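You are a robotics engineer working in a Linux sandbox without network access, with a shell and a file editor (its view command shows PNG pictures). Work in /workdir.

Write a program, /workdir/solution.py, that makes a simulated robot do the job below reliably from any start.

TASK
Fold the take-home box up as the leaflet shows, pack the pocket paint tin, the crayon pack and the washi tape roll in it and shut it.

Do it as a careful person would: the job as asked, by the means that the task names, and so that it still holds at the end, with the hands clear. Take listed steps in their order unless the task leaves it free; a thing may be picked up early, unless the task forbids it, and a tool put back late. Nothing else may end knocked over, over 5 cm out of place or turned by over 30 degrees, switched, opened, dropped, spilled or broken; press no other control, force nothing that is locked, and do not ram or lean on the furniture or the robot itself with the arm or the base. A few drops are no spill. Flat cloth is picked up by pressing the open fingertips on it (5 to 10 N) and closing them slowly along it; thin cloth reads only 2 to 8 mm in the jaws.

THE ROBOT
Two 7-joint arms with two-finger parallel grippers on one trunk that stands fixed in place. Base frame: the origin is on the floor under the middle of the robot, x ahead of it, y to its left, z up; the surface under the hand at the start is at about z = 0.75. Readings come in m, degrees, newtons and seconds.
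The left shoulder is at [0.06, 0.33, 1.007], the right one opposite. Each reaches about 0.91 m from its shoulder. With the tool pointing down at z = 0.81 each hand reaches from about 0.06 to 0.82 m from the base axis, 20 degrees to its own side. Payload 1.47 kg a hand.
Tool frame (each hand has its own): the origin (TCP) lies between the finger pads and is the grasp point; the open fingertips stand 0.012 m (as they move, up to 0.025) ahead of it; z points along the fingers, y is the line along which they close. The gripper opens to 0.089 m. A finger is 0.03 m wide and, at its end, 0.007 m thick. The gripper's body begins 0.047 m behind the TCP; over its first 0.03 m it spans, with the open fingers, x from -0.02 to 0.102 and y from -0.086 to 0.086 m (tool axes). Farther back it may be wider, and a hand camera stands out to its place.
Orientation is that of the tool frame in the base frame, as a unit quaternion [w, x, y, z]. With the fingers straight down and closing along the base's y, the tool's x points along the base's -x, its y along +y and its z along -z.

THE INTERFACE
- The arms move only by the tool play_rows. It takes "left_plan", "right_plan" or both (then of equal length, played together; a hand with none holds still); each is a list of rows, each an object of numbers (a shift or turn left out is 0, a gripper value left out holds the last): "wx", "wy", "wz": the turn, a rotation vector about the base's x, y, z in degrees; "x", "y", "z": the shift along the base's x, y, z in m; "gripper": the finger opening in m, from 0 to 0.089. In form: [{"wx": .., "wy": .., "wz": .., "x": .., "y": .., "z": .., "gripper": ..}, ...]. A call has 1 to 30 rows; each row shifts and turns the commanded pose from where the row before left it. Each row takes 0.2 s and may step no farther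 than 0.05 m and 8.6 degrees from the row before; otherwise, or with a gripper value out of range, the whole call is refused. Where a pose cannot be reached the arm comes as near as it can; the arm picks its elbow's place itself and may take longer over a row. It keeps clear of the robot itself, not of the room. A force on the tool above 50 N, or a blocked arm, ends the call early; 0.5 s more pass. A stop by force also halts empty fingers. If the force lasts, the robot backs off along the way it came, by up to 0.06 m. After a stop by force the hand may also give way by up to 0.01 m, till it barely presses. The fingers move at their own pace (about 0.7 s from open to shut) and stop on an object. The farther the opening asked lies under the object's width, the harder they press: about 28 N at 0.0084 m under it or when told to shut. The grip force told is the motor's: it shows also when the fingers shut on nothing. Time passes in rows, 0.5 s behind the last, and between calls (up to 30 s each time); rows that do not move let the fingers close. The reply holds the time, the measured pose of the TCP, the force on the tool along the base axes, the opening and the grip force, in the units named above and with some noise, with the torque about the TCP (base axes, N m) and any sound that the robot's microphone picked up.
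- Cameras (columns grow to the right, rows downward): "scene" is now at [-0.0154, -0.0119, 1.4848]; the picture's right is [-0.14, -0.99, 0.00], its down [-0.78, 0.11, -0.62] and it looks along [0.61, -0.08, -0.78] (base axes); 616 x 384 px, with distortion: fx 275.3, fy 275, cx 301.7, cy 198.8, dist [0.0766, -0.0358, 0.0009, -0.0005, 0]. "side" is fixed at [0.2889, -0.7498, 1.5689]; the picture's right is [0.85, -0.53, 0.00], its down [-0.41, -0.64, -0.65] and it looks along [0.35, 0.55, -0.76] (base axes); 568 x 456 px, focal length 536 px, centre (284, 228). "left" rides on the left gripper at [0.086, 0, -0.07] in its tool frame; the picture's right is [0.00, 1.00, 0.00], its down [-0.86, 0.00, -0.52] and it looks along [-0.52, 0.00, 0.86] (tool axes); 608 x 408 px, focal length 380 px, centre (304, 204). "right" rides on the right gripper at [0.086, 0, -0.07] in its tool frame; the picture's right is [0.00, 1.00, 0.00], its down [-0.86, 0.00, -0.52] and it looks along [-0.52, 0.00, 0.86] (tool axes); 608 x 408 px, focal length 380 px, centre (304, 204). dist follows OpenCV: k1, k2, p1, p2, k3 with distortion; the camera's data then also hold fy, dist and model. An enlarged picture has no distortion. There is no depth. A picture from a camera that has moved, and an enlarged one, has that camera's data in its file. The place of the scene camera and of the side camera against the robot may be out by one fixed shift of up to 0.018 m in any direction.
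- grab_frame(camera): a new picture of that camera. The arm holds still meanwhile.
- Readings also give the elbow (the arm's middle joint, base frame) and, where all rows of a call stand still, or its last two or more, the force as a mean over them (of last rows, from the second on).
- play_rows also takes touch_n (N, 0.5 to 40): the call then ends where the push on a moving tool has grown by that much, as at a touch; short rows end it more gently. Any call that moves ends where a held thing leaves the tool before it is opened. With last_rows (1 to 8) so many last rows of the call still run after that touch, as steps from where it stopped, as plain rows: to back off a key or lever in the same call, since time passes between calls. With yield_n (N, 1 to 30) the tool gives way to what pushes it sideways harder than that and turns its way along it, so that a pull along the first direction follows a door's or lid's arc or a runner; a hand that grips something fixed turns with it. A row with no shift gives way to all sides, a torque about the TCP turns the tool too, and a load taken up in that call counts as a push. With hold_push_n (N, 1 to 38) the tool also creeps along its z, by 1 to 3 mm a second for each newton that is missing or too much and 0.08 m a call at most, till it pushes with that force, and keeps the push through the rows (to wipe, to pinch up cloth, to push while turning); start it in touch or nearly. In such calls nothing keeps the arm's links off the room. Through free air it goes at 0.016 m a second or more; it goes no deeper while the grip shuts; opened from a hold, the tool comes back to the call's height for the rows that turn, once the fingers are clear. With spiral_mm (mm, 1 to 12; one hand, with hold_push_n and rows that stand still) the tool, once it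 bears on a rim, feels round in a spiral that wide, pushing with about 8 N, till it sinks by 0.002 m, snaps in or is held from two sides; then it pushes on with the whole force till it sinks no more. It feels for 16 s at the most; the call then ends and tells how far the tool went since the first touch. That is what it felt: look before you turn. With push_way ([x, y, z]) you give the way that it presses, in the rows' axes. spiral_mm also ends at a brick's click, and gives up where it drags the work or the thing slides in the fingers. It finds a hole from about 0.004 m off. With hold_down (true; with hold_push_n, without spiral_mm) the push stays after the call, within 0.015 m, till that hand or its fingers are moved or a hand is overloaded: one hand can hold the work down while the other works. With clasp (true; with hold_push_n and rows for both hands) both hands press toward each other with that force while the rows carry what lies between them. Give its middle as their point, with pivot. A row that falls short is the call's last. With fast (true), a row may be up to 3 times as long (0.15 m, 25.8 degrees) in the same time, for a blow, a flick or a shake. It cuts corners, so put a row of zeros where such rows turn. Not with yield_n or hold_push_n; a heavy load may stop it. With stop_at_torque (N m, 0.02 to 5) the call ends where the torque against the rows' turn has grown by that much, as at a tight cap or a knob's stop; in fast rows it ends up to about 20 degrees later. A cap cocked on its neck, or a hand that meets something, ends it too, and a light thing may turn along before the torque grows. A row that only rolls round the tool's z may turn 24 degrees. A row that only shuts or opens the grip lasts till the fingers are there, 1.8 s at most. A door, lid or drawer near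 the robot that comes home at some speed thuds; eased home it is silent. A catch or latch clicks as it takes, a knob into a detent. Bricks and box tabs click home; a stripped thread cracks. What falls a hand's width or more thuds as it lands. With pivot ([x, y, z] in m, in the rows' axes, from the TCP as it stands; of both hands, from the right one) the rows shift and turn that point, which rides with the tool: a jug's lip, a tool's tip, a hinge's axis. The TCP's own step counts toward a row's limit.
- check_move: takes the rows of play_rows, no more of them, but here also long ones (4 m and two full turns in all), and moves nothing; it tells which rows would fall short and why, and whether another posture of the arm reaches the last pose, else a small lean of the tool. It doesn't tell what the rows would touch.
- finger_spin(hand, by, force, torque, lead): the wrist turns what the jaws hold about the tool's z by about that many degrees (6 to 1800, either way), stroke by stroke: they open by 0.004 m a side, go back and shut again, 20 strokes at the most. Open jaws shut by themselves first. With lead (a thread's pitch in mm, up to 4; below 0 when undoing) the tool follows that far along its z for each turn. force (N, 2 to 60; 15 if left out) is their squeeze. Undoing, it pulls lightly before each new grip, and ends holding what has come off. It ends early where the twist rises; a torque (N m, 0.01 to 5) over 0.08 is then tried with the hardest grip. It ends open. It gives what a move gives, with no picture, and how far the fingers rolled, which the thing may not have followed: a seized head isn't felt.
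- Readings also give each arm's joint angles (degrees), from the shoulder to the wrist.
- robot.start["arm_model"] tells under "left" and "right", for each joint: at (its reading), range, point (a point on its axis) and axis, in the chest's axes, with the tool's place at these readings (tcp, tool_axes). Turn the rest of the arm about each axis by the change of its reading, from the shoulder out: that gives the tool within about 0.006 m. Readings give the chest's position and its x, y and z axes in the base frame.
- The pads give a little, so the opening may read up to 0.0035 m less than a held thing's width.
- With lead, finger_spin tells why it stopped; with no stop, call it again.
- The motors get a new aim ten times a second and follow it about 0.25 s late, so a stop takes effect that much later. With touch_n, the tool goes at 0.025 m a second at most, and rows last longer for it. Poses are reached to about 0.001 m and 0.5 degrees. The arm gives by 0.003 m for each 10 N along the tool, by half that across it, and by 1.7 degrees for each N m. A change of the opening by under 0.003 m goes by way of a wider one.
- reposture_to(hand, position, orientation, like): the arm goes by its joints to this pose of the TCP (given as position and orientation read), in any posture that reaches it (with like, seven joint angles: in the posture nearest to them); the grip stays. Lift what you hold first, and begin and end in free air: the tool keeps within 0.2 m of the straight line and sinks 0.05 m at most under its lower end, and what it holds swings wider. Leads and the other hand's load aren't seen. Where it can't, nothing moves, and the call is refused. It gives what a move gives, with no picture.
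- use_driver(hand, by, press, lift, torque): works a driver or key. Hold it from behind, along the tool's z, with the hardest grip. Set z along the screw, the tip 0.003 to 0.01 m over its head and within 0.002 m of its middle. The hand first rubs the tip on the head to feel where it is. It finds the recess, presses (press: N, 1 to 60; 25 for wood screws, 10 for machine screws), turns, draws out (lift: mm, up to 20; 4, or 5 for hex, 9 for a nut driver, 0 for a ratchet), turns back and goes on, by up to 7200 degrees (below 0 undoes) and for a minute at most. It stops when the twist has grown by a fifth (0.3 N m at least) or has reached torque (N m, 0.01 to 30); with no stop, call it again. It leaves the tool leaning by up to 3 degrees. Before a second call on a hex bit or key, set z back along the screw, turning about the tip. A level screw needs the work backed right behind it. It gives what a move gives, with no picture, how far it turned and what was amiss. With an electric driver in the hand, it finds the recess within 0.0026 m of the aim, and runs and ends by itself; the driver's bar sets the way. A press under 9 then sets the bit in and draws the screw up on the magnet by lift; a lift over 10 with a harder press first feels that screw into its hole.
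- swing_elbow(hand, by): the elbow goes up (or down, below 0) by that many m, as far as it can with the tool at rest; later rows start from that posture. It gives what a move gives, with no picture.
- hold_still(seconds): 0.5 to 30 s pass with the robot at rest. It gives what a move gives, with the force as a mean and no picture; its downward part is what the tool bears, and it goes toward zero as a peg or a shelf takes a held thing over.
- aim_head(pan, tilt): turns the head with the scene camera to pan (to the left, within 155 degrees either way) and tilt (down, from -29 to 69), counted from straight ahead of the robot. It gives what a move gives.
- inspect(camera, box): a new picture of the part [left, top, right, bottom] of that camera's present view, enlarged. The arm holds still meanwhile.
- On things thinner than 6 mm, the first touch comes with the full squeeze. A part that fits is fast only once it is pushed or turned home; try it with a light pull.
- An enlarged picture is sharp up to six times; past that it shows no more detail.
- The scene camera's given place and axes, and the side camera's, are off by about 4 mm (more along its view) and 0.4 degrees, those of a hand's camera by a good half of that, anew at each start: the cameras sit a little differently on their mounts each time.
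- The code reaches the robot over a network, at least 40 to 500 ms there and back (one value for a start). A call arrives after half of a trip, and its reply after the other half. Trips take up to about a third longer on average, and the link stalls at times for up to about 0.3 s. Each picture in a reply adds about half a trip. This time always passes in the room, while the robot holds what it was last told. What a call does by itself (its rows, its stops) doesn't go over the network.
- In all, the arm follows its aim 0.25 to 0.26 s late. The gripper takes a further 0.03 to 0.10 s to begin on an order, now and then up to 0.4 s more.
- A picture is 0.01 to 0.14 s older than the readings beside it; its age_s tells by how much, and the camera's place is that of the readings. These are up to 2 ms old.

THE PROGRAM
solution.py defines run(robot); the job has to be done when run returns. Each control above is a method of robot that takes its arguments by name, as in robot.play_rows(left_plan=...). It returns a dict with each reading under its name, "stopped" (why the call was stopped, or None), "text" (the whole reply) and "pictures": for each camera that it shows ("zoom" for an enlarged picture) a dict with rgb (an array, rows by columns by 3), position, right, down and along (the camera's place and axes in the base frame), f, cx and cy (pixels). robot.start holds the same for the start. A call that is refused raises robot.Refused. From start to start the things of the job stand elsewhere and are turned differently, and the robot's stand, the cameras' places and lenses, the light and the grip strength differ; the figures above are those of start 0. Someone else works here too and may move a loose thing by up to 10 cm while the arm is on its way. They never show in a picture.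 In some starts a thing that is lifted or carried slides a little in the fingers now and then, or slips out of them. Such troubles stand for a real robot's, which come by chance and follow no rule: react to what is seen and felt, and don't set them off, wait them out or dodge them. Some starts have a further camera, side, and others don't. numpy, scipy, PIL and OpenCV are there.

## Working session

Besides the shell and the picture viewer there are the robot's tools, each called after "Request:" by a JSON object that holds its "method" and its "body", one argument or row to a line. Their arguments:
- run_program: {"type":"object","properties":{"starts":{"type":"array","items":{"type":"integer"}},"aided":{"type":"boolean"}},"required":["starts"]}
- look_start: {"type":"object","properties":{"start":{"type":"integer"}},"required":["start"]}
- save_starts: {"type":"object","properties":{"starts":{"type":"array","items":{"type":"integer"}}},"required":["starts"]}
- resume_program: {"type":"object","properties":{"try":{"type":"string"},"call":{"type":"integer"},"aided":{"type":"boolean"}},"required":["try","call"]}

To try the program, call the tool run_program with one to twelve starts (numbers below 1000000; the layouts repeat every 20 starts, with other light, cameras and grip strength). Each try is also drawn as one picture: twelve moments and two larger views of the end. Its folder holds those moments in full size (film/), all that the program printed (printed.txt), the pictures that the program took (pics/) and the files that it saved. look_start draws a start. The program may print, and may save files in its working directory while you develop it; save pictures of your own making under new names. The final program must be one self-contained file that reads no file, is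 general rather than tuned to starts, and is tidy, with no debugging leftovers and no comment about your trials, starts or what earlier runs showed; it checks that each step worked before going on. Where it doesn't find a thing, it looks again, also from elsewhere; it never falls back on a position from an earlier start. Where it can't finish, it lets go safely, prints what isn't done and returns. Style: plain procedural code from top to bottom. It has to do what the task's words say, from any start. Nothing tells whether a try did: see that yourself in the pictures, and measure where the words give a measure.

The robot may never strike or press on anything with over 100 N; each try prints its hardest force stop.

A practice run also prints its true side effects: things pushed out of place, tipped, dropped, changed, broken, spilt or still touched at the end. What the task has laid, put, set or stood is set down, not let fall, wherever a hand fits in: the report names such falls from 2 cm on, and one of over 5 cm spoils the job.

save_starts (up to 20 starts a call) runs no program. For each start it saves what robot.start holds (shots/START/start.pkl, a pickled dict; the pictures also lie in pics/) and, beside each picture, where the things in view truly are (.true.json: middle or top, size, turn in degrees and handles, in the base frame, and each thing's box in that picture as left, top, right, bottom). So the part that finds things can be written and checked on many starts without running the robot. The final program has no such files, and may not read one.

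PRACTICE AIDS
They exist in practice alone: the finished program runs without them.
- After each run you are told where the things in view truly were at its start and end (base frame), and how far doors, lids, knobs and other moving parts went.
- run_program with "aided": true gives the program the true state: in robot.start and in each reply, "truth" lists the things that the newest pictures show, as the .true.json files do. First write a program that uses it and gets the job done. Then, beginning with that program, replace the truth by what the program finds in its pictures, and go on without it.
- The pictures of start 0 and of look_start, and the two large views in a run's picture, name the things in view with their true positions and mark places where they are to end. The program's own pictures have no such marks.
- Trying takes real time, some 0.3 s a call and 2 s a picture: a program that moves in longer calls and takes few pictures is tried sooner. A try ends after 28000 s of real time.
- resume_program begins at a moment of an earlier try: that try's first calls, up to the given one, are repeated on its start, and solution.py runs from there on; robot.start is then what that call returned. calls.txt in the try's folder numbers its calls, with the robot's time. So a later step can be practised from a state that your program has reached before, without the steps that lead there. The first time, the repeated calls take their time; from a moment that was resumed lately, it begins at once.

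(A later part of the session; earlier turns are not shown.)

```bash
cd /workdir; for f in s1 s2 s3 s4 s5 t; do echo "#### $f"; cat dev/$f.py; done
```

```text
#### s1
NAME={-1:'right',1:'left'}
def hold(h,x,y,N=28,lean=25):
    R=rx(-lean if h=='left' else lean)@DOWN
    path(h,[tip(x,y,90,R),tip(x,y,10,R)]); go(h,*tip(x,y,-3,R),touch_n=3)
    play(h,[row()]*3,hold_push_n=N,push_way=[0,0,-1],hold_down=True)
def bias(h,N,b):
    for i in range(3):
        e=(force(h)@S.B)[:2]-np.array(b)
        if np.linalg.norm(e)<2.5 and abs(force(h)[2]-N)<4: break
        d=e*0.45
        play(h,[row(d[0]/3,d[1]/3)]*3+[row()]*2,hold_push_n=N,push_way=[0,0,-1],hold_down=True)
def unhold(h,up=110):
    p,R=pose(h); S.cmd[h]=(p,R); go(h,p+[0,0,up/1000]); play(h,[row()]*2)
def park(h): go(h,*tip(0,170 if h=='left' else -170,150,DOWN))
def see(name):
    look()
    if name not in [t['name'].replace('take-home box ','') for t in S.last]: note(S.robot.grab_frame(camera='scene'))
    if name not in [t['name'].replace('take-home box ','') for t in S.last]: print('unseen',name)
    return S.truth[name]['now']
def st(h,txt):
    print(txt,tipB(h).round(1),'F',(force(h)@S.B).round(1),end=' '); look(); angles()
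def edgepose(R0,u,at,r,z,t=2):
    u=np.array([u[0],u[1],0.]); R=Rot.from_rotvec(np.cross(u,[0,0,1])*np.radians(t)).as_matrix()@R0
    q=np.array([at[0],at[1],0])+u*r
    return tip(q[0],q[1],z,R,0,(-15*np.sign(R0[:,0]@u),0,0))
def lift(h,R0,u,at,L,Fr,top):
    def E(r,z): return edgepose(R0,u,at,r,z)
    u3=np.array([u[0],u[1],0.])
    path(h,[E(L+9,90)+(0.0,),E(L+9,10)]); go(h,*E(L+9,-0.3),step=0.005); go(h,*E(L-3,-0.3),step=0.004)
    c=(tipB(h)[:2]-at)@u-15-L; C=comp(h); print('edge',c.round(1),(force(h)@S.B).round(1))
    def arc(a):
        Ft=200/L*min(1,a/14); F=u3*(Fr*cd(a)+Ft*sd(a))+[0,0,Fr*sd(a)-Ft*cd(a)]; p,R=E(c+L*cd(a),L*sd(a)-0.5)
        return p-S.B@C@F/1000,R
    path(h,[arc(0)],step=0.003)
    path(h,[arc(a) for a in np.linspace(0,top,8)[1:]],step=0.012); st(h,'lift')
    path(h,[E(L*cd(top)+18,L*sd(top)),E(L+9,L*sd(top)*0.6)],step=0.02)
def side(s):
    h='right'; u=np.array([s,0.])
    bias('left',28,(-s*7,0)); look(); boxframe()
    lift(h,DOWN,u,(s*81.4,35),53.4,15,42)
    def E(x,z): return edgepose(DOWN,u,(0,-40),x,z)
    path(h,[E(143,25),E(143,5)])
    path(h,[E(x,z) for x,z in ((120,6),(105,15),(85,36),(55,40),(30,40))],step=0.008)
    z=24
    for i in range(3):
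        path(h,[E(22,z)],step=0.005); st(h,'down')
        path(h,[E(30,45),E(60,58),E(100,70)],step=0.015)
        r=see(NAME[s]+' side'); print('rest',r)
        if r>84 or r<60: break
        z=max(12,z-(87-r)*1.5)
        path(h,[E(105,40),E(55,40),E(28,40)],step=0.01)
    path(h,[E(100,100),tip(s*100,-150,120,DOWN),tip(0,-170,120,DOWN)])
def ears(h,e,gp=0.028):
    R=rz(90*e)@DOWN
    for s in (-1,1):
        look(); boxframe(); name=f"{NAME[s]} {'front' if e>0 else 'back'} ear"
        def A(x,y,z,g): return tip(s*(x+g*500),e*y,z,R,g)+(g,)
        g=0.05
        path(h,[A(60,150,110,g),A(150,110,110,g),A(150,110,22,g)])
        path(h,[A(90,122,22,g),A(60,122,22,g),A(36,110,22,g),A(34,53,22,g)],step=0.012)
        print('swept',see(name),end=' ')
        g=gp
        path(h,[A(83-g*1000,53,22,g)],step=0.005)
        print('pinched',S.r[h+'_grip_width'],see(name),end=' ')
        g=0.05
        path(h,[A(34,53,22,g),A(34,105,22,g)],step=0.02); path(h,[A(34,105,110,g)])
        print('rest',see(name)); angles()
#### s2
def short(s=''):
    k={'front wall':'A','wall top':'B','inner wall':'C','left side':'sF','right side':'sN','left front ear':'efF','right front ear':'efN','left back ear':'ebF','right back ear':'ebN','back wall':'bk','lid':'lid','left lid wing':'wF','right lid wing':'wN','lid flap':'fl'}
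    seen=[t['name'].replace('take-home box ','') for t in S.last]
    b=S.truth['take-home box']
    print(s,' '.join(f"{v}={S.truth[n]['now']:.0f}" for n,v in k.items() if n in seen and abs(S.truth[n]['now'])>0.5),b['centre'],b['yaw'],b['tilt'])
def sh(h,txt,cam='scene'):
    print(txt,tipB(h).round(0),'F',(force(h)@S.B).round(0),'g',S.r[h+'_grip_width'],end=' ')
    look(cam,W(0,40,40),0.16); short()
def Q(y,z,l,g=0.0):
    R=rx(-l)@DOWN; return tip(0,y+g*500*cd(l),z-g*500*sd(l),R,g)+(g,)
def arc(a,l,r,g=0.0): return Q(86.6+r*cd(a),r*sd(a)+1.5,l,g)
def front():
    h='left'
    look(); boxframe()
    bias('right',24,(0,-3))
    R0=rz(90)@DOWN; u=np.array([0,1.]); at=(0,86.6); L=111.4
    def E(r,z): return edgepose(R0,u,at,r,z)
    def P(a): r=L-6-9*a/45; return E(r*cd(a),r*sd(a)+0.3)
    path(h,[E(L+9,90)+(0.0,),E(L+9,10)]); play(h,[row()]*2); path(h,[E(L+9,0.3),P(0)],step=0.004)
    path(h,[P(a) for a in (2,4,6,10,15)],step=0.003)
    path(h,[P(a) for a in (20,25,30,35,40,45,50,55)],step=0.006); sh(h,'55')
    path(h,[E(L+9,60)],step=0.02)
    sh(h,'released')
    path(h,[Q(215,50,35),Q(205,8,35)])
    path(h,[Q(182,8,35)]+[arc(a,35,91) for a in (12,20,30)]+[arc(40,30,91),arc(50,20,91),arc(60,10,91),arc(68,0,91)],step=0.008); sh(h,'68')
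def crease():
    h='left'
    path(h,[Q(115,68,0)],step=0.004); sh(h,'c1')
    path(h,[Q(110,51,0)],step=0.004); sh(h,'c2')
    path(h,[Q(135,65,10),Q(175,60,30)],step=0.01); sh(h,'released')
def raise_():
    h='left'
    path(h,[Q(165,25,35),Q(150,7,35),Q(132,7,35)],step=0.012)
    path(h,[arc(a,l,44) for a,l in ((15,35),(30,35),(45,35),(60,30),(75,20))]+[Q(93,42,15)],step=0.006); sh(h,'up')
    path(h,[Q(150,45,35)],step=0.012); sh(h,'released')
def roll():
    h='left'
    path(h,[Q(140,66,45,0.036)],step=0.02)
    path(h,[arc(a,l,69,0.036) for a,l in ((66,50),(76,50),(86,50),(96,46))],step=0.006); sh(h,'96')
    def V(yi,zi,zo,yo=88):
        return Q(yi,zi,np.degrees(np.arctan2(zi-zo,yo-yi)),np.hypot(zi-zo,yo-yi)/1000)
    path(h,[Q(60,67,42,0.036)],step=0.005); sh(h,'A90')
    path(h,[V(54,60,39)],step=0.004); sh(h,'85')
    path(h,[V(52,50,33)],step=0.004); sh(h,'100')
    path(h,[V(57,37,28)],step=0.004); sh(h,'130')
    path(h,[V(62,32,27),V(66.5,29,26)],step=0.003); sh(h,'155')
    path(h,[V(72,26,25)],step=0.003); grip(h,0.016); sh(h,'168')
    path(h,[Q(80,24,0,0.006)],step=0.003); grip(h,0.006); sh(h,'180')
    path(h,[Q(72,24,0,0.022)],step=0.005); sh(h,'opened')
#### s3
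def txt():
    print([l[:160] for l in S.r['text'].split('\n') if not l.startswith(('left','right','chest','head','t:'))], {k:v for k,v in S.r.items() if 'sound' in k})
def sl(h,t):
    print(t,tipB(h).round(0),'F',(force(h)@S.B).round(0),'g',S.r[h+'_grip_width'],end=' ')
    look('scene',W(0,-110,90),0.22); short()
def seat():
    h='left'
    path(h,[Q(72,80,0,0.022)]); path(h,[Q(83,80,0,0.0),Q(83,64,0,0.0)])
    go(h,*Q(83,50,0)[:2],touch_n=4)
    for N in (20,30,38):
        play(h,[row()]*4,hold_push_n=N,push_way=[0,0,-1]); txt(); sh(h,N)
    unhold(h,70); sh(h,'seated')
def hold2(h,x,y,N=26,lean=20,g=0.056):
    R=rx(-lean)@rz(90)@DOWN
    path(h,[tip(x,y,110,R,g)+(g,),tip(x,y,16,R,g)]); go(h,*tip(x,y,-3,R,g),touch_n=3)
    play(h,[row()]*3,hold_push_n=N,push_way=[0,0,-1],hold_down=True)
def back():
    h='right'
    R0=rz(-90)@DOWN; u=np.array([0,-1.]); at=(0,-86.6); L=260.4
    def E(r,z): return edgepose(R0,u,at,r,z)
    def P(a): r=L-5-3*a/30; return E(r*cd(a),r*sd(a)+0.3)
    path(h,[E(L+9,90)+(0.0,),E(L+9,10)]); play(h,[row()]*2); path(h,[E(L+9,0.3),P(0)],step=0.004); rp(h)
    path(h,[P(a) for a in (1,2,4,6)],step=0.003)
    path(h,[P(a) for a in (10,15,20,25,30)],step=0.008); sl(h,'30')
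    path(h,[E(L+15,110)],step=0.02); sl(h,'released')
    def T(a,r,l): return tip(0,-86.6-r*cd(a),r*sd(a),rx(l)@DOWN)
    path(h,[T(10,290,40),T(2,280,40),T(2,240,40)],step=0.02)
    path(h,[T(a,232,40) for a in range(10,81,10)],step=0.02); sl(h,'80')
    path(h,[T(90,225,35),T(104,220,30)],step=0.015); sl(h,'104')
    path(h,[T(80,232,35),T(60,235,40),T(40,260,40),T(40,320,40)],step=0.03); sl(h,'released')
def wingpose(s,lam,S_,x,N,psi,tau,g,lead=0):
    es=np.array([0,-cd(lam),sd(lam)]); eN=np.array([0,sd(lam),cd(lam)]); eX=np.array([s,0,0.])
    p=cd(psi)*eX+sd(psi)*eN
    z=-(cd(tau)*es+sd(tau)*p); xx=-sd(tau)*es+cd(tau)*p; R=np.stack([xx,np.cross(z,xx),z],1)
    q=np.array([0,-86.6,1.5])+S_*es+(77+x)*eX+N*eN
    return tip(*q,R,g,(-lead,0,0))+(g,)
def wing(s,lam):
    h='right'
    def Fk(w,tau,g,S_=161,d=25,lam=lam): return wingpose(s,lam,S_,d*cd(w),d*sd(w),w,tau,g)
    path(h,[Fk(0,10,0.06,S_=290,d=45),Fk(0,10,0.06)]); sl(h,'around')
    path(h,[Fk(0,10,0.005)]); grip(h,0.005)
    path(h,[Fk(w,t,0.005)[:2] for w,t in ((15,14),(30,20),(45,26),(60,32),(75,38),(90,42),(105,45),(118,45),(130,45))],step=0.01,turn=5); sl(h,'forked')
    path(h,[Fk(w,t,0.005)[:2] for w,t in ((110,45),(90,45),(75,40))],turn=6)
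    path(h,[Fk(75,40,0.03)]); path(h,[Fk(75,40,0.03,S_=260,d=100)]); sl(h,'free')
    def Pn(x,N,psi,g,lam,S_=160): return wingpose(s,lam,S_,x-g*500*sd(psi),N+g*500*cd(psi),psi,30,g,15)
    path(h,[Pn(60,-30,-10,0.038,lam,260),Pn(30,-35,-30,0.038,lam),Pn(-4,-25,-30,0.038,lam)])
    l2=lam+20
    path(h,[Pn(-4,-2,-30,0.038,lam),Pn(-4,-2,-30,0.038,lam+10),Pn(-4,-2,-30,0.038,l2)],step=0.015); sl(h,'wedge')
    path(h,[Pn(-12,-2,-5,0.033,l2),Pn(-30,-2,0,0.030,l2)],step=0.005,turn=4); sl(h,'swept')
    path(h,[Pn(-30,-2,0,0.012,l2)],step=0.003); grip(h,0.012); sl(h,'pinched')
    path(h,[Pn(-30,-2,0,0.04,l2)]); path(h,[Pn(0,-2,0,0.04,l2),Pn(10,-2,0,0.04,lam)],step=0.015); path(h,[Pn(70,-2,0,0.04,lam,260)]); sl(h,'rest')
#### s4
def wingT(s):
    h='right'; u=np.array([s,0.])
    bias('left',30,(-s*7,0)); look(); boxframe()
    lift(h,DOWN,u,(s*77,-258),45,15,42)
    def E(x,z): return edgepose(DOWN,u,(0,-260),77+x,z)
    path(h,[E(54,25),E(54,4)])
    path(h,[E(x,z) for x,z in ((33,5),(20,13),(3,30),(-24,33),(-50,33))],step=0.008)
    path(h,[E(-57,9)],step=0.005); sl(h,'down')
    path(h,[E(-50,40),E(-20,52),E(20,70)],step=0.015); sl(h,'rest')
    path(h,[E(20,100),tip(s*100,-330,120,DOWN),tip(0,-350,120,DOWN)])
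def flapT():
    h='right'; u=np.array([0,-1.])
    bias('left',30,(0,7)); look(); boxframe()
    lift(h,rz(-90)@DOWN,u,(0,-302.5),44.5,15,42)
    def T(x,z,l): return tip(0,-302.5-x,z,rx(l)@DOWN)
    path(h,[T(70,40,30),T(60,5,30)])
    path(h,[T(34,5,30),T(22,15,30),T(4,30,20),T(-20,28,10),T(-30,20,10)],step=0.008)
    path(h,[T(-33,8,10)],step=0.005); sl(h,'down')
    path(h,[T(-30,40,10),T(0,60,10),T(40,100,10)],step=0.015); sl(h,'rest')
def LP(bk,lid,l,n=0):
    lam=bk+lid
    return -86.6-52.8*cd(bk)-l*cd(lam)+n*sd(lam), 1.5+52.8*sd(bk)+l*sd(lam)+n*cd(lam)
def pullup():
    h='right'
    def P(a,lean,g): 
        y,z=LP(a,0,163+2,26); return tip(0,y,z,rx(-lean)@DOWN,g)+(g,)
    y,z=LP(0,0,163,26)
    path(h,[tip(0,y,100,DOWN,0.03)+(0.03,),tip(0,y,z,DOWN,0.03)]); path(h,[tip(0,y,z,DOWN,0.0)+(0.0,)]); grip(h,0)
    path(h,[P(a,a*0.5,0.0)[:2] for a in (5,10,20,30,40,50,60)],step=0.015); sl(h,'pulled')
    path(h,[P(a,a*0.5,0.0)[:2] for a in (50,40,28)],step=0.015)
    grip(h,0.03); p,R=S.cmd[h]; path(h,[(p-R[:,2]*0.06,R)]); sl(h,'released')
def Tp(y,z,e): return tip(0,y,z,rx(90-e)@DOWN)
def pushup():
    h='right'
    lam=S.truth['back wall']['now']+S.truth['lid']['now']
    path(h,[Tp(-380,220,80)+(0.0,),Tp(-380,60,35),Tp(*LP(lam-8,0,140,-5),35)])
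    path(h,[Tp(*LP(a,0,140,-4),max(35,a-25)) for a in np.arange(lam,91,8)],step=0.02); sl(h,'up')
    path(h,[Tp(*LP(90,a,140,-4),60) for a in (0,10,20,30)],step=0.02); sl(h,'120')
def repost(h,p,R):
    sy=0.33 if h=='left' else -0.33
    w=p-R[:,2]*0.247; az=np.degrees(np.arctan2(w[1]-sy,w[0]-0.06))
    yaw=np.degrees(np.arctan2(-R[1,0],-R[0,0]))
    if h=='left': j1=-az; j7=-180+j1+(yaw+60)%360-60
    else: j1=az; j7=-180+j1-((yaw-60)%360-300)
    try:
        note(S.robot.reposture_to(hand=h,position=[float(x) for x in p],orientation=R2q(R),like=[j1,10,0,120,0,50,float(np.clip(j7,-174,174))]))
    except S.robot.Refused as e: print('refused',e)
    S.cmd[h]=pose(h); print('repost',h,S.r[h+'_joint angles'],'like',round(j1),round(j7))
def wingpull():
    h='right'; R0=rz(-90)@DOWN
    def P(a,g):
        y,z=LP(a,0,80+a/30,22); return tip(-77,y,z,rx(-a*0.42)@R0,g)+(g,)
    y,z=LP(0,0,80,22)
    path(h,[tip(-77,y,130,R0,0.03)+(0.03,),P(0,0.03)]); path(h,[P(0,0.0)]); grip(h,0); rp(h)
    path(h,[P(a,0.0)[:2] for a in (5,10,20,30,40,50,60,70)],step=0.012); sl(h,'pulled')
    path(h,[P(a,0.0)[:2] for a in (60,50,38)],step=0.015)
    grip(h,0.03); p,R=S.cmd[h]; path(h,[(p+[0,0,0.1],R)]); sl(h,'released')
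def pushup():
    h='right'
    bk,lid=S.truth['back wall']['now'],S.truth['lid']['now']
    path(h,[Tp(-300,280,80)+(0.0,),Tp(-380,150,50),Tp(*LP(bk,lid,200,-30),35),Tp(*LP(bk,lid,135,-20),35)])
    path(h,[Tp(*LP(a,lid,135,-4),max(35,a-25)) for a in np.linspace(bk,90,8)],step=0.02); sl(h,'up')
    path(h,[Tp(*LP(90,a,135,-4),60) for a in np.linspace(lid,30,3)],step=0.02); sl(h,'120')
def hold3(x,y,N=24,lean=20):
    h='left'; R=rx(-lean)@rz(270)@DOWN
    path(h,[tip(x,y,130,R)+(0.0,),tip(x,y,12,R)]); go(h,*tip(x,y,-3,R),touch_n=3)
    play(h,[row()]*3,hold_push_n=N,push_way=[0,0,-1],hold_down=True); rp(h,'hold')
def stopper():
    h='left'; R=rx(-20)@rz(270)@DOWN; g=0.08
    path(h,[tip(0,130,140,R,g)+(g,),tip(0,125,25,R,g),tip(0,104,25,R,g)]); rp(h,'stop')
def shut():
    h='right'
    def C(lam,bk=84,e=75,n=-3): bk=min(bk,lam); return Tp(*LP(bk,lam-bk,140,n),e)
    def K(lam,e=90):
        y,z=LP(lam,0,165); return Tp(y-8,z-25,e)
    path(h,[Tp(-280,260,90)+(0.0,),K(42)]); path(h,[K(a) for a in (50,60,70,80,90)],step=0.015); sl(h,90)
    path(h,[C(100,e=75,n=-5),C(110,e=70),C(120,e=70)],step=0.012); sl(h,120)
    path(h,[C(128,e=70),C(136,e=70),C(145)],step=0.01); sl(h,145)
    path(h,[C(153,e=80),C(160,e=85)],step=0.008); sl(h,160)
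    path(h,[C(166,e=90),C(170,e=90)],step=0.005); sl(h,170)
    path(h,[C(175,87,90),C(180,90,90)],step=0.005,touch_n=15); sl(h,180)
    play(h,[row()]*4,hold_push_n=10,push_way=[0,0,-1]); sl(h,'pressed')
    p,R=pose(h); S.cmd[h]=(p,R); path(h,[(p+[0,0,0.02],R)],step=0.004); sl(h,'eased')
    unhold(h,80); sl(h,'free')
    S.robot.hold_still(seconds=10); sl(h,'later')
def stopper():
    h='left'; R=rx(-35)@rz(270)@DOWN; g=0.08
    path(h,[tip(0,130,60,R,g)+(g,),tip(0,125,34,R,g),tip(0,101,34,R,g)]); rp(h,'stop')
def shut():
    h='right'
    def C(lam,bk=84,e=65,n=-3): bk=min(bk,lam); return Tp(*LP(bk,lam-bk,125,n),e)
    def K(lam,e=90):
        y,z=LP(lam,0,165); return Tp(y-8,z-30,e)
    path(h,[Tp(-320,260,90)+(0.0,),Tp(-320,80,80),K(30,80)]); path(h,[K(a,80) for a in (40,50,60,70,80,90)],step=0.015); sl(h,90)
    path(h,[C(100,e=65,n=-5),C(110,e=60),C(120,e=60)],step=0.012); sl(h,120)
    path(h,[C(128,e=60),C(136),C(145)],step=0.01); sl(h,145)
    path(h,[C(153),C(160)],step=0.008); sl(h,160)
    path(h,[C(166),C(170)],step=0.005); sl(h,170)
    path(h,[C(175,87),C(180,90)],step=0.005,touch_n=15); sl(h,180)
    play(h,[row()]*4,hold_push_n=10,push_way=[0,0,-1]); sl(h,'pressed')
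    p,R=pose(h); S.cmd[h]=(p,R); path(h,[(p+[0,0,0.02],R)],step=0.004); sl(h,'eased')
    unhold(h,80); sl(h,'free')
    S.robot.hold_still(seconds=10); sl(h,'later')
#### s5
def J(y,z,e,g):
    R=rx(90-e)@rz(180)@DOWN
    return tip(0,y+g*500*sd(e),z+g*500*cd(e),R,g)+(g,)
def back():
    h='right'
    R0=rz(-90)@DOWN; u=np.array([0,-1.]); at=(0,-86.6); L=260.4
    def E(r,z): return edgepose(R0,u,at,r,z)
    def P(a): r=L-4.5-3*a/30; return E(r*cd(a),r*sd(a)+0.3)
    path(h,[E(L+9,90)+(0.0,),E(L+9,10)]); play(h,[row()]*2); path(h,[E(L+9,0.3),P(0)],step=0.004); rp(h)
    path(h,[P(a) for a in (1,2,4,6)],step=0.003)
    path(h,[P(a) for a in (10,15,20,25,30,35)],step=0.008); sl(h,'35')
    path(h,[E(L+25,130)],step=0.02); sl(h,'released')
    spin(h,-90)
    def A(lam,e,g,r=236,n=-2): return J(*LP(lam,0,r-52.8,n),e,g)
    g=0.075
    path(h,[J(-420,80,45,g),J(-410,6,45,g)]); path(h,[J(-325,6,45,g)],step=0.02); sl(h,'scoop')
    path(h,[A(a,45,g) for a in (10,20,30,40)],step=0.02); sl(h,'40')
    path(h,[A(40,45,x) for x in (0.055,0.035,0.015,0.004)]); grip(h,0); sl(h,'pinched')
    r0=tipB(h); path(h,[A(40,43,0.003,252)[:2]],step=0.004,touch_n=5); r1=tipB(h); rr=np.hypot(r1[1]+86.6,r1[2]-1.5)+2; sl(h,'taut %.1f'%rr)
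    path(h,[A(a,a+1,0.003,rr)[:2] for a in (50,60,70,80,87,92)],step=0.02); sl(h,'92')
    def Fl(lam,phi,g=0.005,lead=5):
        y,z=LP(lam,0,163.1); e=lam+phi
        return J(y-22*cd(e)-2.5*sd(e),z+22*sd(e)-2.5*cd(e),e+lead,g)
    path(h,[Fl(90,0,0.006,0)]); grip(h,0.006)
    path(h,[Fl(l,p)[:2] for l,p in ((80,10),(70,25),(60,42),(50,60),(42,78),(35,95))],step=0.012); sl(h,'flap')
    path(h,[Fl(35,p,lead=0)[:2] for p in (75,52)]); grip(h,0.03); p,R=S.cmd[h]; path(h,[(p-R[:,2]*0.08,R)]); sl(h,'free')
def wingpose(s,lam,S_,x,N,psi,tau,g,lead=0):
    es=np.array([0,-cd(lam),sd(lam)]); eN=np.array([0,sd(lam),cd(lam)]); eX=np.array([s,0,0.])
    p=cd(psi)*eX+sd(psi)*eN
    z=-(cd(tau)*es+sd(tau)*p); xx=(-sd(tau)*es+cd(tau)*p)*s; R=np.stack([xx,np.cross(z,xx),z],1)
    q=np.array([0,-86.6,1.5])+S_*es+(77+x)*eX+N*eN
    return tip(*q,R,g,(-lead*s,0,0))+(g,)
def wing(s,lam):
    h='right'
    def Fk(w,tau,g,S_=161,d=22,lam=lam): return wingpose(s,lam,S_,d*cd(w),d*sd(w),w,tau,g)
    path(h,[Fk(0,25,0.07,S_=290,d=80),Fk(0,25,0.07)]); sl(h,'around')
    path(h,[Fk(0,25,0.005)]); grip(h,0.005)
    path(h,[Fk(w,t,0.005,lam=l)[:2] for w,t,l in ((15,27,42),(30,30,46),(45,33,50),(60,36,50),(75,39,50),(90,42,50),(105,45,50),(118,45,50),(130,45,50))],step=0.01,turn=5); sl(h,'forked')
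    path(h,[Fk(w,t,0.005,lam=l)[:2] for w,t,l in ((110,45,45),(90,45,40),(72,40,lam))],turn=6)
    path(h,[Fk(72,40,0.03)]); path(h,[Fk(72,40,0.03,S_=230,d=85)]); sl(h,'free')
    def Pn(x,N,psi,g,lam,S_=160): return wingpose(s,lam,S_,x-g*500*sd(psi),N+g*500*cd(psi),psi,35,g,15)
    path(h,[Pn(60,20,20,0.038,lam,230),Pn(50,-35,-30,0.038,lam,190),Pn(-3,-28,-30,0.038,lam)])
    l2=lam+15
    path(h,[Pn(-3,-2,-30,0.038,lam),Pn(-3,-2,-30,0.038,l2)],step=0.015); sl(h,'wedge')
    path(h,[Pn(-12,-2,-5,0.033,l2),Pn(-36,-2,0,0.030,l2)],step=0.005,turn=4); sl(h,'swept')
    path(h,[Pn(-36,-2,0,0.012,l2)],step=0.003); grip(h,0.012); sl(h,'pinched')
    path(h,[Pn(-36,-2,0,0.04,l2)]); path(h,[Pn(-5,-2,0,0.04,l2),Pn(-5,-8,0,0.04,lam)],step=0.015); path(h,[Pn(30,-8,0,0.04,lam,190),Pn(70,-2,0,0.04,lam,290)]); sl(h,'rest')

def hold4(y=-20,N=34,g=0.058):
    h='left'; R=rx(-20)@rz(270)@DOWN
    path(h,[tip(0,y,130,R,g)+(g,),tip(0,y,16,R,g)]); go(h,*tip(0,y,-3,R,g),touch_n=3)
    play(h,[row()]*3,hold_push_n=N,push_way=[0,0,-1],hold_down=True); bias(h,N,(0,0)); rp(h,'hold')
def lamnow():
    look('scene',W(0,-110,90),0.22); p=toB(S.truth['lid']['centre']); return np.degrees(np.arctan2(p[2]-1.5,-86.6-p[1]))+S.truth['lid']['now']*0.08
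#### t
def run(robot):
    init(robot); note(robot.grab_frame(camera='scene')); boxframe()
    path('right',[tip(0,-250,150,rz(-90)@DOWN)+(0.0,)])
    unhold('left',130); hold4(); look(); boxframe()
    back(); boxframe()
    for s in (-1,1):
        lam=lamnow(); boxframe(); print('lam',lam)
        wing(s,lam)
        path('right',[tip(0,-330,270,rx(35)@rz(180)@DOWN)])
```

View /workdir/pics/leaf.png

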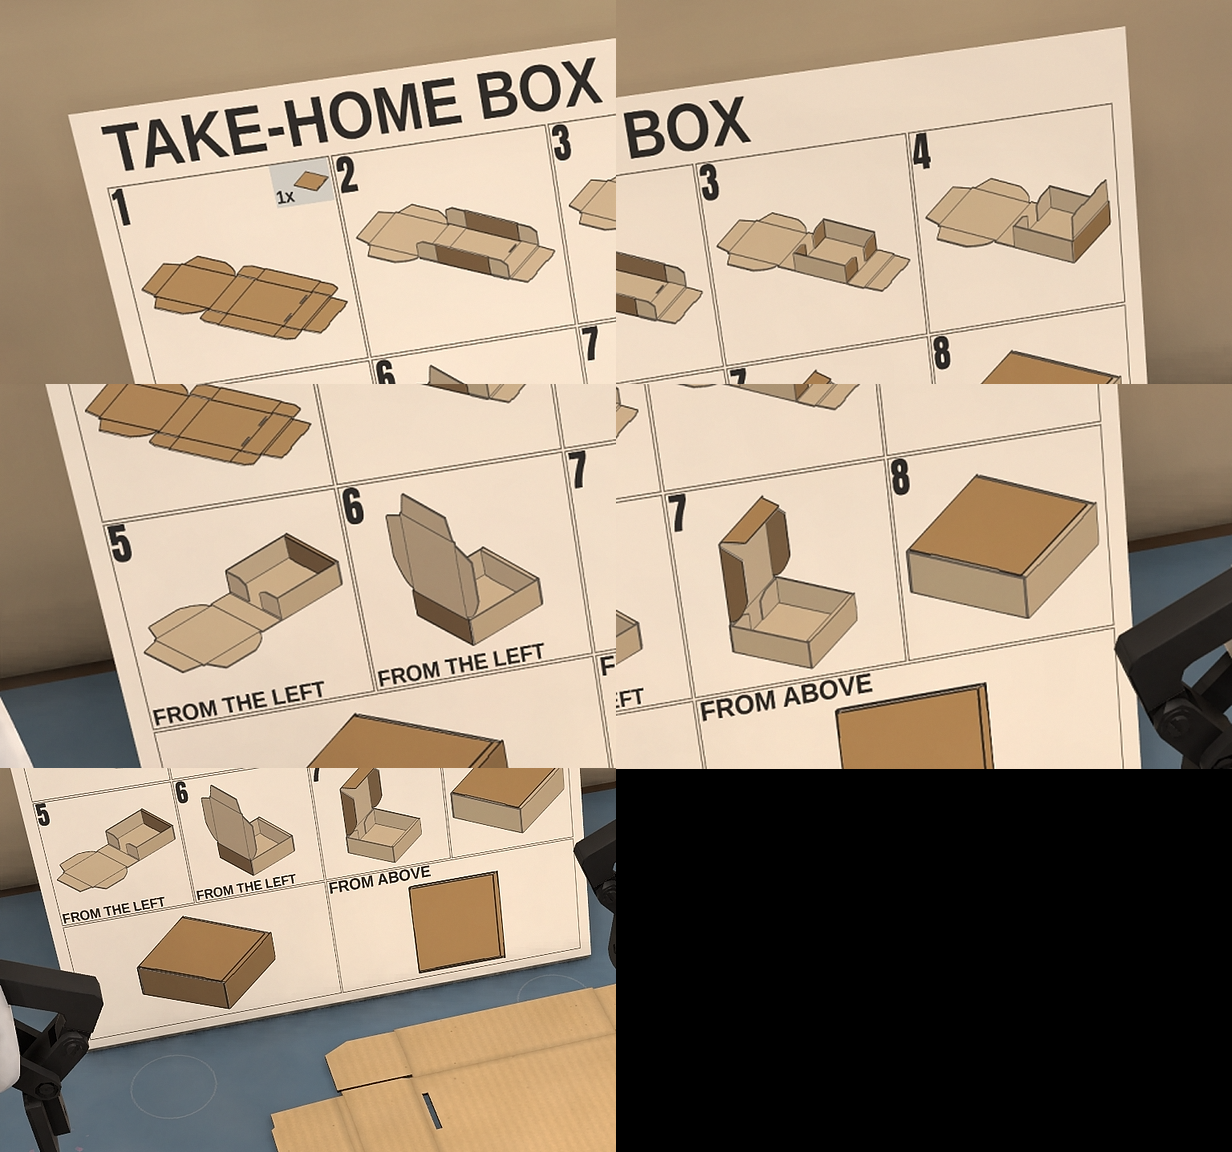

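View /workdir/pics/top.png

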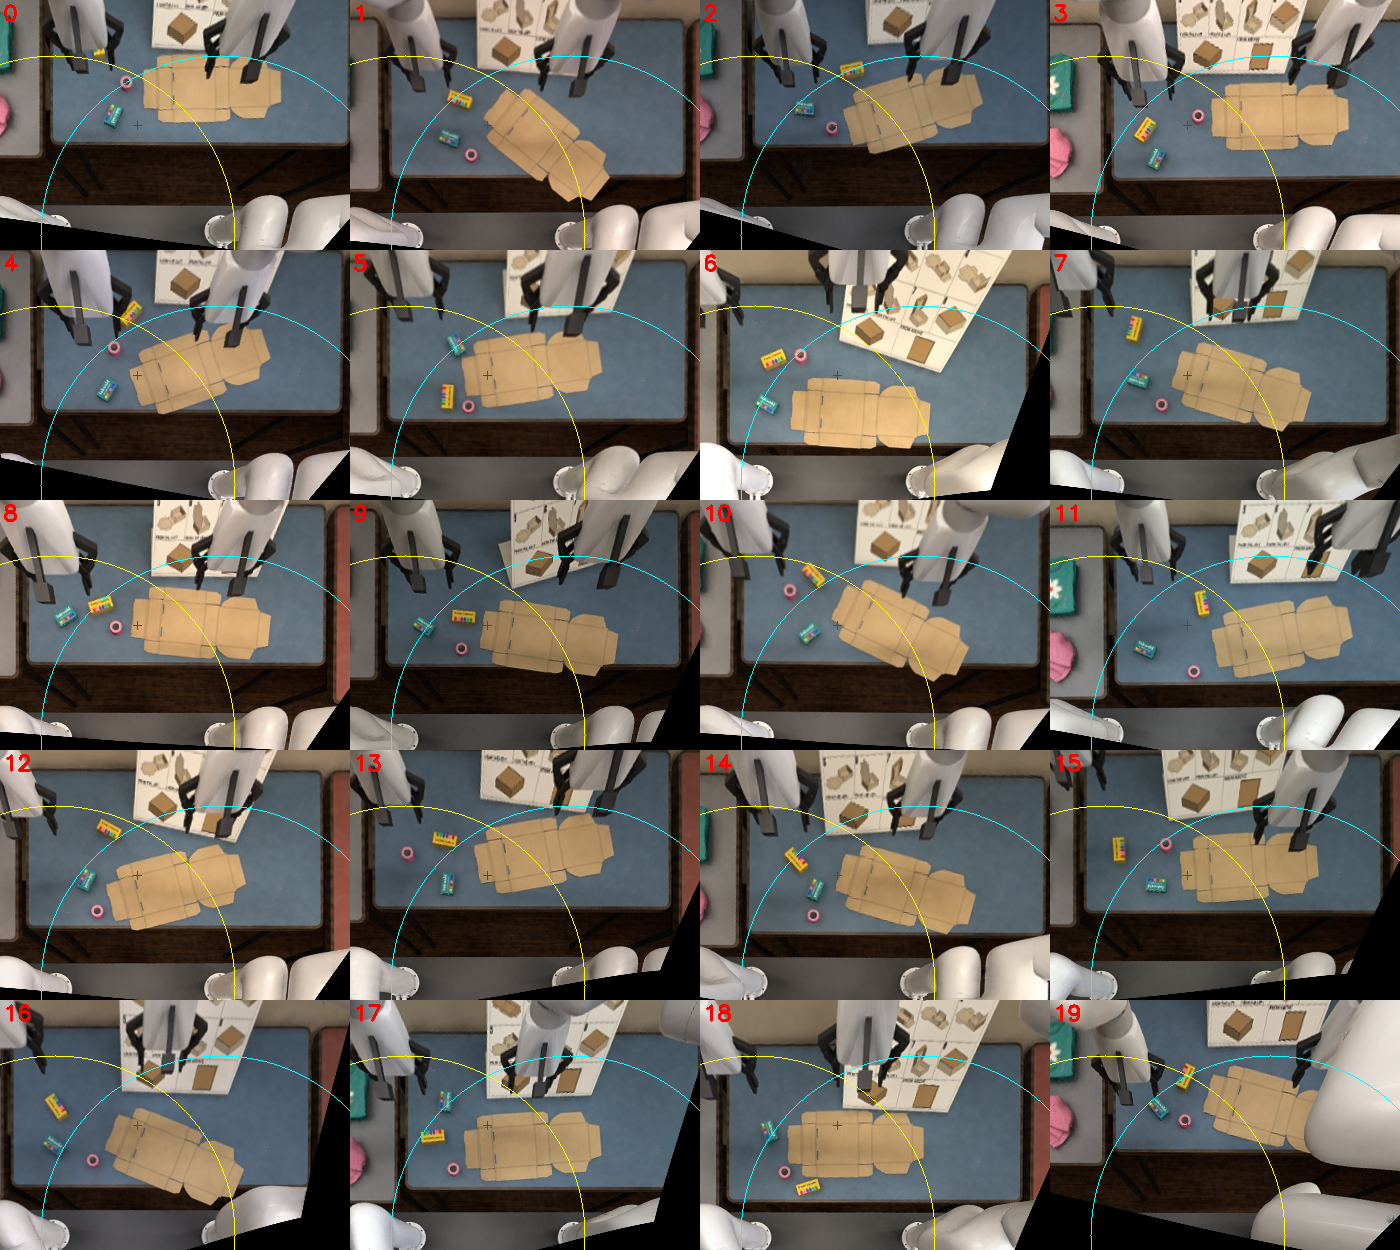

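```bash
cd /workdir; cat runs/047_start17/printed.txt | cut -c1-260; ls runs/047_start17 runs/047_start17/pics; cat dev/mont.py dev/rect.py
```

```text
hold left tip [ -2.2 -20.8   7.2] z [ 0.01 -0.36 -0.93] F [-2.1  1.7 33.7] g 0.0645 13.3
 right tip [   0.1 -362.8    1.9] z [ 0.   -0.05 -1.  ] F [-1.6 -4.8  0.8] g 0.0 16.3
35 [  -1. -310.  149.] F [ 1. -2.  0.] g 0.0  A=90 B=93 C=86 sF=91 sN=90 ebF=90 ebN=90 bk=12 lid=28 fl=4 [0.444, -0.089, 0.751] -169.0 0
released [   0. -390.  132.] F [ 0. -0.  0.] g 0.0  A=90 B=93 C=86 sF=91 sN=90 ebF=90 ebN=90 lid=6 fl=1 [0.444, -0.089, 0.751] -169.0 0
scoop [  -1. -300.   36.] F [-0.  1. -1.] g 0.0749  A=90 B=93 C=86 sF=91 sN=90 ebF=90 ebN=90 lid=8 [0.444, -0.089, 0.751] -169.0 0
40 [  -2. -245.  180.] F [ 0. -1. -1.] g 0.075  A=90 B=93 C=86 sF=91 sN=90 ebF=90 ebN=90 bk=18 lid=28 fl=2 [0.444, -0.089, 0.751] -169.0 0
pinched [  -1. -269.  156.] F [ 0. -1. -1.] g 0.0032  A=90 B=93 C=86 sF=91 sN=90 ebF=90 ebN=90 bk=18 lid=29 [0.445, -0.089, 0.751] -168.0 0
STOP right stopped in row 5 (right hand): the held thing left the tool; the commanded pose is now the measured one
taut 250.9 [  -1. -277.  161.] F [-2. -2.  1.] g 0.0032  A=90 B=93 C=86 sF=91 sN=90 ebF=90 ebN=90 bk=20 lid=26 fl=1 [0.445, -0.089, 0.751] -168.0 0
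92 [ -1. -79. 253.] F [-3. -0. -6.] g 0.0032  A=90 B=93 C=86 sF=91 sN=90 ebF=90 ebN=90 bk=79 lid=17 fl=-1 [0.445, -0.089, 0.751] -168.0 0
flap [   1. -250.  142.] F [-1. -2.  1.] g 0.0056  A=90 B=93 C=86 sF=91 sN=90 ebF=90 ebN=90 bk=21 lid=18 fl=89 [0.445, -0.089, 0.751] -168.0 0
free [   1. -267.  229.] F [1. 0. 0.] g 0.0302  A=90 B=93 C=86 sF=91 sN=90 ebF=90 ebN=90 bk=26 lid=12 fl=45 [0.445, -0.089, 0.751] -168.0 0
lam 33.68167960607272
around [ -97. -219.   89.] F [-0.  1. -0.] g 0.0701  A=90 B=93 C=86 sF=91 sN=90 ebF=90 ebN=90 bk=26 lid=12 fl=45 [0.445, -0.089, 0.751] -168.0 0
forked [ -61. -178.  137.] F [-2. -0.  1.] g 0.0061  A=90 B=93 C=86 sF=91 sN=90 ebF=90 ebN=90 bk=38 lid=14 wN=123 fl=40 [0.446, -0.089, 0.751] -168.0 0
STOP right stopped in row 9 (right hand): the held thing left the tool; the commanded pose is now the measured one
free [-101. -232.  196.] F [0. 0. 0.] g 0.03  A=90 B=93 C=86 sF=91 sN=90 ebF=90 ebN=90 bk=28 lid=11 wN=65 fl=40 [0.446, -0.089, 0.751] -168.0 0
wedge [ -94. -179.  119.] F [ 0. -0. -0.] g 0.038  A=90 B=93 C=86 sF=91 sN=90 ebF=90 ebN=90 bk=40 lid=13 wN=65 fl=40 [0.446, -0.089, 0.751] -168.0 0
swept [ -52. -175.  123.] F [-4.  1. -2.] g 0.0314  A=90 B=93 C=86 sF=91 sN=90 ebF=90 ebN=90 bk=41 lid=13 wN=143 fl=40 [0.446, -0.089, 0.751] -168.0 0
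pinched [ -51. -183.  118.] F [ 1. -1.  1.] g 0.0134  A=90 B=93 C=86 sF=91 sN=90 ebF=90 ebN=90 bk=41 lid=12 wN=165 fl=40 [0.446, -0.089, 0.751] -168.0 0
STOP right stopped in row 5 (right hand): the held thing left the tool; the commanded pose is now the measured one
rest [-134. -271.  138.] F [-1. -2.  2.] g 0.0389  A=90 B=93 C=86 sF=91 sN=90 efN=90 ebF=89 ebN=90 bk=24 wN=91 fl=39 [0.433, -0.104, 0.751] -177.0 0
lam 23.11629592050629
  >> right hand out of reach, approached as far as the arm can: row 5 (row 5: the arm is stretched; short by 0.022 m and 4.0 degrees)
around [ 132. -338.  156.] F [-0.  0.  0.] g 0.0698  A=90 B=93 C=86 sF=91 sN=90 ebF=89 ebN=90 bk=24 lid=1 fl=39 [0.432, -0.102, 0.751] -176.0 0
  >> right hand out of reach, approached as far as the arm can: row 1 (row 1: the arm is stretched; short by 0.006 m and 0.0 degrees)
forked [  92. -272.  231.] F [0. 0. 1.] g 0.0038  A=90 B=93 C=86 sF=91 sN=90 ebF=89 ebN=90 bk=24 lid=1 fl=39 [0.432, -0.102, 0.751] -177.0 0
free [ 133. -363.  258.] F [-0.  0. -0.] g 0.0298  A=90 B=93 C=86 sF=91 sN=90 ebF=89 ebN=90 bk=24 lid=1 wN=91 fl=39 [0.432, -0.102, 0.751] -177.0 0
  >> right hand out of reach, approached as far as the arm can: row 4 (row 4: the arm is stretched; short by 0.01 m and 6.0 degrees)
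  >> right hand out of reach, approached as far as the arm can: row 2 (row 2: the arm is stretched; short by 0.008 m and 0.0 degrees)
wedge [ 146. -359.  255.] F [1. 0. 0.] g 0.0378  A=90 B=93 C=86 sF=91 sN=90 ebF=89 ebN=90 bk=24 lid=2 wN=91 fl=39 [0.432, -0.102, 0.751] -177.0 0
swept [ 112. -352.  263.] F [-1.  1. -1.] g 0.0302  A=90 B=93 C=86 sF=91 sN=90 ebF=89 ebN=90 bk=24 lid=2 wN=91 fl=39 [0.432, -0.102, 0.751] -177.0 0
pinched [ 112. -358.  256.] F [-1.  1.  0.] g 0.012  A=90 B=93 C=86 sF=91 sN=90 ebF=89 ebN=90 bk=24 lid=2 wN=91 fl=39 [0.432, -0.102, 0.751] -177.0 0
  >> right hand out of reach, approached as far as the arm can: row 2 (row 2: the arm is stretched; short by 0.013 m and 0.0 degrees)
rest [ 168. -394.  240.] F [ 1. -0. -0.] g 0.04  A=90 B=93 C=86 sF=91 sN=90 ebF=89 ebN=90 bk=24 lid=2 wN=91 [0.432, -0.102, 0.751] -177.0 0
runs/047_start17:
calls.txt
comp.jsonl
film
film.png
pics
printed.txt
solution.py

runs/047_start17/pics:
245_zoom.json
245_zoom.png
246_scene.json
246_scene.png
256_side.json
256_side.png
257_zoom.json
257_zoom.png
264_scene.json
264_scene.png
265_zoom.json
265_zoom.png
267_zoom.json
267_zoom.png
271_zoom.json
271_zoom.png
273_zoom.json
273_zoom.png
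277_zoom.json
277_zoom.png
279_zoom.json
279_zoom.png
281_zoom.json
281_zoom.png
285_zoom.json
285_zoom.png
289_zoom.json
289_zoom.png
290_zoom.json
290_zoom.png
293_zoom.json
293_zoom.png
298_zoom.json
298_zoom.png
303_zoom.json
303_zoom.png
306_zoom.json
306_zoom.png
308_zoom.json
308_zoom.png
311_zoom.json
311_zoom.png
315_zoom.json
315_zoom.png
318_zoom.json
318_zoom.png
320_zoom.json
320_zoom.png
325_zoom.json
325_zoom.png
329_zoom.json
329_zoom.png
333_zoom.json
333_zoom.png
335_zoom.json
335_zoom.png
338_zoom.json
338_zoom.png
342_zoom.json
342_zoom.png
import sys
from PIL import Image, ImageDraw
out=sys.argv[1]; cols=int(sys.argv[2]); sc=float(sys.argv[3]); fs=sys.argv[4:]
ims=[Image.open(f).convert('RGB') for f in fs]
ims=[i.resize((int(i.width*sc),int(i.height*sc)),Image.LANCZOS) for i in ims]
w=max(i.width for i in ims); h=max(i.height for i in ims)
W=Image.new('RGB',(w*cols,h*((len(ims)+cols-1)//cols)))
for k,i in enumerate(ims):
    ImageDraw.Draw(i).text((3,3),fs[k].split('/')[-1],fill=(255,255,0)); W.paste(i,((k%cols)*w,(k//cols)*h))
W.save(out)
import numpy as np, json, cv2
from PIL import Image, ImageDraw
def load(p):
    d=json.load(open(p+'.json')); d['rgb']=np.array(Image.open(p+'.png').convert('RGB')); return d
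def proj(d,P):
    v=P-np.array(d['position']); z=v@np.array(d['along']); x=v@np.array(d['right'])/z; y=v@np.array(d['down'])/z
    if 'dist' in d:
        k1,k2,p1,p2,k3=d['dist']; r=x*x+y*y; s=1+k1*r+k2*r*r+k3*r**3
        x,y=x*s+2*p1*x*y+p2*(r+2*x*x), y*s+p1*(r+2*y*y)+2*p2*x*y
    return np.stack([d['cx']+d['f']*x,d['cy']+d.get('fy',d['f'])*y],-1)
if __name__=='__main__':
    c=np.array([0.506,-0.105]); a=np.radians(8.4); R=np.array([[np.cos(a),-np.sin(a)],[np.sin(a),np.cos(a)]])
    s=4
    for name,(y0,y1) in (('002',(-0.11,0.22)),('005',(-0.37,-0.04))):
        d=load(f'runs/004_start5/pics/{name}_right')
        Y,X=np.meshgrid(np.arange(y0,y1,0.001/s),np.arange(-0.145,0.145,0.001/s))
        P=np.dstack([np.dstack([X,Y])@R.T+c,np.full(X.shape,0.753)])
        uv=(proj(d,P)-0.5).astype(np.float32)
        im=Image.fromarray(cv2.remap(d['rgb'],uv[...,0],uv[...,1],cv2.INTER_CUBIC)); D=ImageDraw.Draw(im,'RGBA')
        for y in range(int(y0*1000),int(y1*1000),10):
            D.line([((y-y0*1000)*s,0),((y-y0*1000)*s,2000)],fill=(255,0,0,60)); D.text(((y-y0*1000)*s,0),str(y),fill='white')
        for x in range(-140,150,10):
            D.line([(0,(x+145)*s),(2000,(x+145)*s)],fill=(255,0,0,60)); D.text((0,(x+145)*s),str(x),fill='white')
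        im.save(f'pics/r{name}.png')
```

```bash
cd /workdir; sed -n '205,300p' runs/047_start17/calls.txt | cut -c1-150; python dev/mont.py pics/m.png 3 0.7 runs/047_start17/pics/{290,293,298,303,306,308,311,315,318}_zoom.png
```

```text
205 316.7 s inspect
206 318.6 s play_rows
207 320.0 s play_rows
208 320.3 s inspect
209 320.8 s grab_frame
210 322.8 s play_rows
211 324.5 s play_rows
212 325.7 s play_rows
213 327.5 s play_rows
214 329.0 s play_rows
215 330.9 s play_rows
216 332.7 s play_rows
217 334.5 s play_rows
218 336.3 s play_rows
219 336.6 s grab_frame
220 337.1 s inspect
221 339.4 s play_rows
222 340.6 s play_rows
223 342.8 s play_rows
224 345.6 s play_rows
225 350.0 s play_rows
226 350.3 s grab_frame
227 350.7 s inspect
228 352.8 s play_rows
229 353.1 s inspect
230 355.1 s play_rows
231 357.5 s play_rows
232 360.1 s play_rows
233 360.4 s inspect
234 364.3 s play_rows
235 364.6 s inspect
236 366.3 s play_rows
237 372.1 s play_rows
238 372.4 s inspect
239 374.2 s play_rows
240 374.5 s inspect
241 378.7 s play_rows
242 379.0 s inspect
243 380.6 s play_rows
244 381.6 s play_rows
245 386.2 s play_rows
246 386.5 s inspect
247 388.9 s play_rows
248 390.1 s play_rows
249 391.3 s play_rows
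250 391.6 s inspect
251 392.0 s inspect
252 395.4 s play_rows
253 395.7 s inspect
254 397.4 s play_rows
255 398.3 s play_rows
256 405.2 s play_rows
257 406.8 s play_rows
258 407.1 s inspect
259 409.8 s play_rows
260 411.3 s play_rows
261 412.9 s play_rows
262 413.1 s inspect
263 417.3 s play_rows
264 419.1 s play_rows
265 419.4 s inspect
266 423.0 s play_rows
267 423.3 s inspect
268 425.1 s play_rows
269 426.1 s play_rows
270 426.3 s inspect
271 427.5 s play_rows
272 429.7 s play_rows
273 431.4 s play_rows
274 431.7 s inspect
275 434.6 s play_rows
276 434.9 s inspect
277 437.0 s play_rows
278 437.4 s inspect
279 439.0 s play_rows
280 440.0 s play_rows
281 446.8 s play_rows
282 449.0 s play_rows
283 449.3 s inspect
284 453.8 s play_rows
285 455.1 s play_rows
286 456.7 s play_rows
287 457.0 s inspect
288 459.1 s play_rows
289 460.5 s play_rows
290 460.8 s inspect
291 464.4 s play_rows
292 464.7 s inspect
293 466.4 s play_rows
294 467.5 s play_rows
295 467.8 s inspect
296 469.1 s play_rows
297 471.2 s play_rows
298 473.3 s play_rows
299 473.6 s inspect
300 476.9 s play_rows
```

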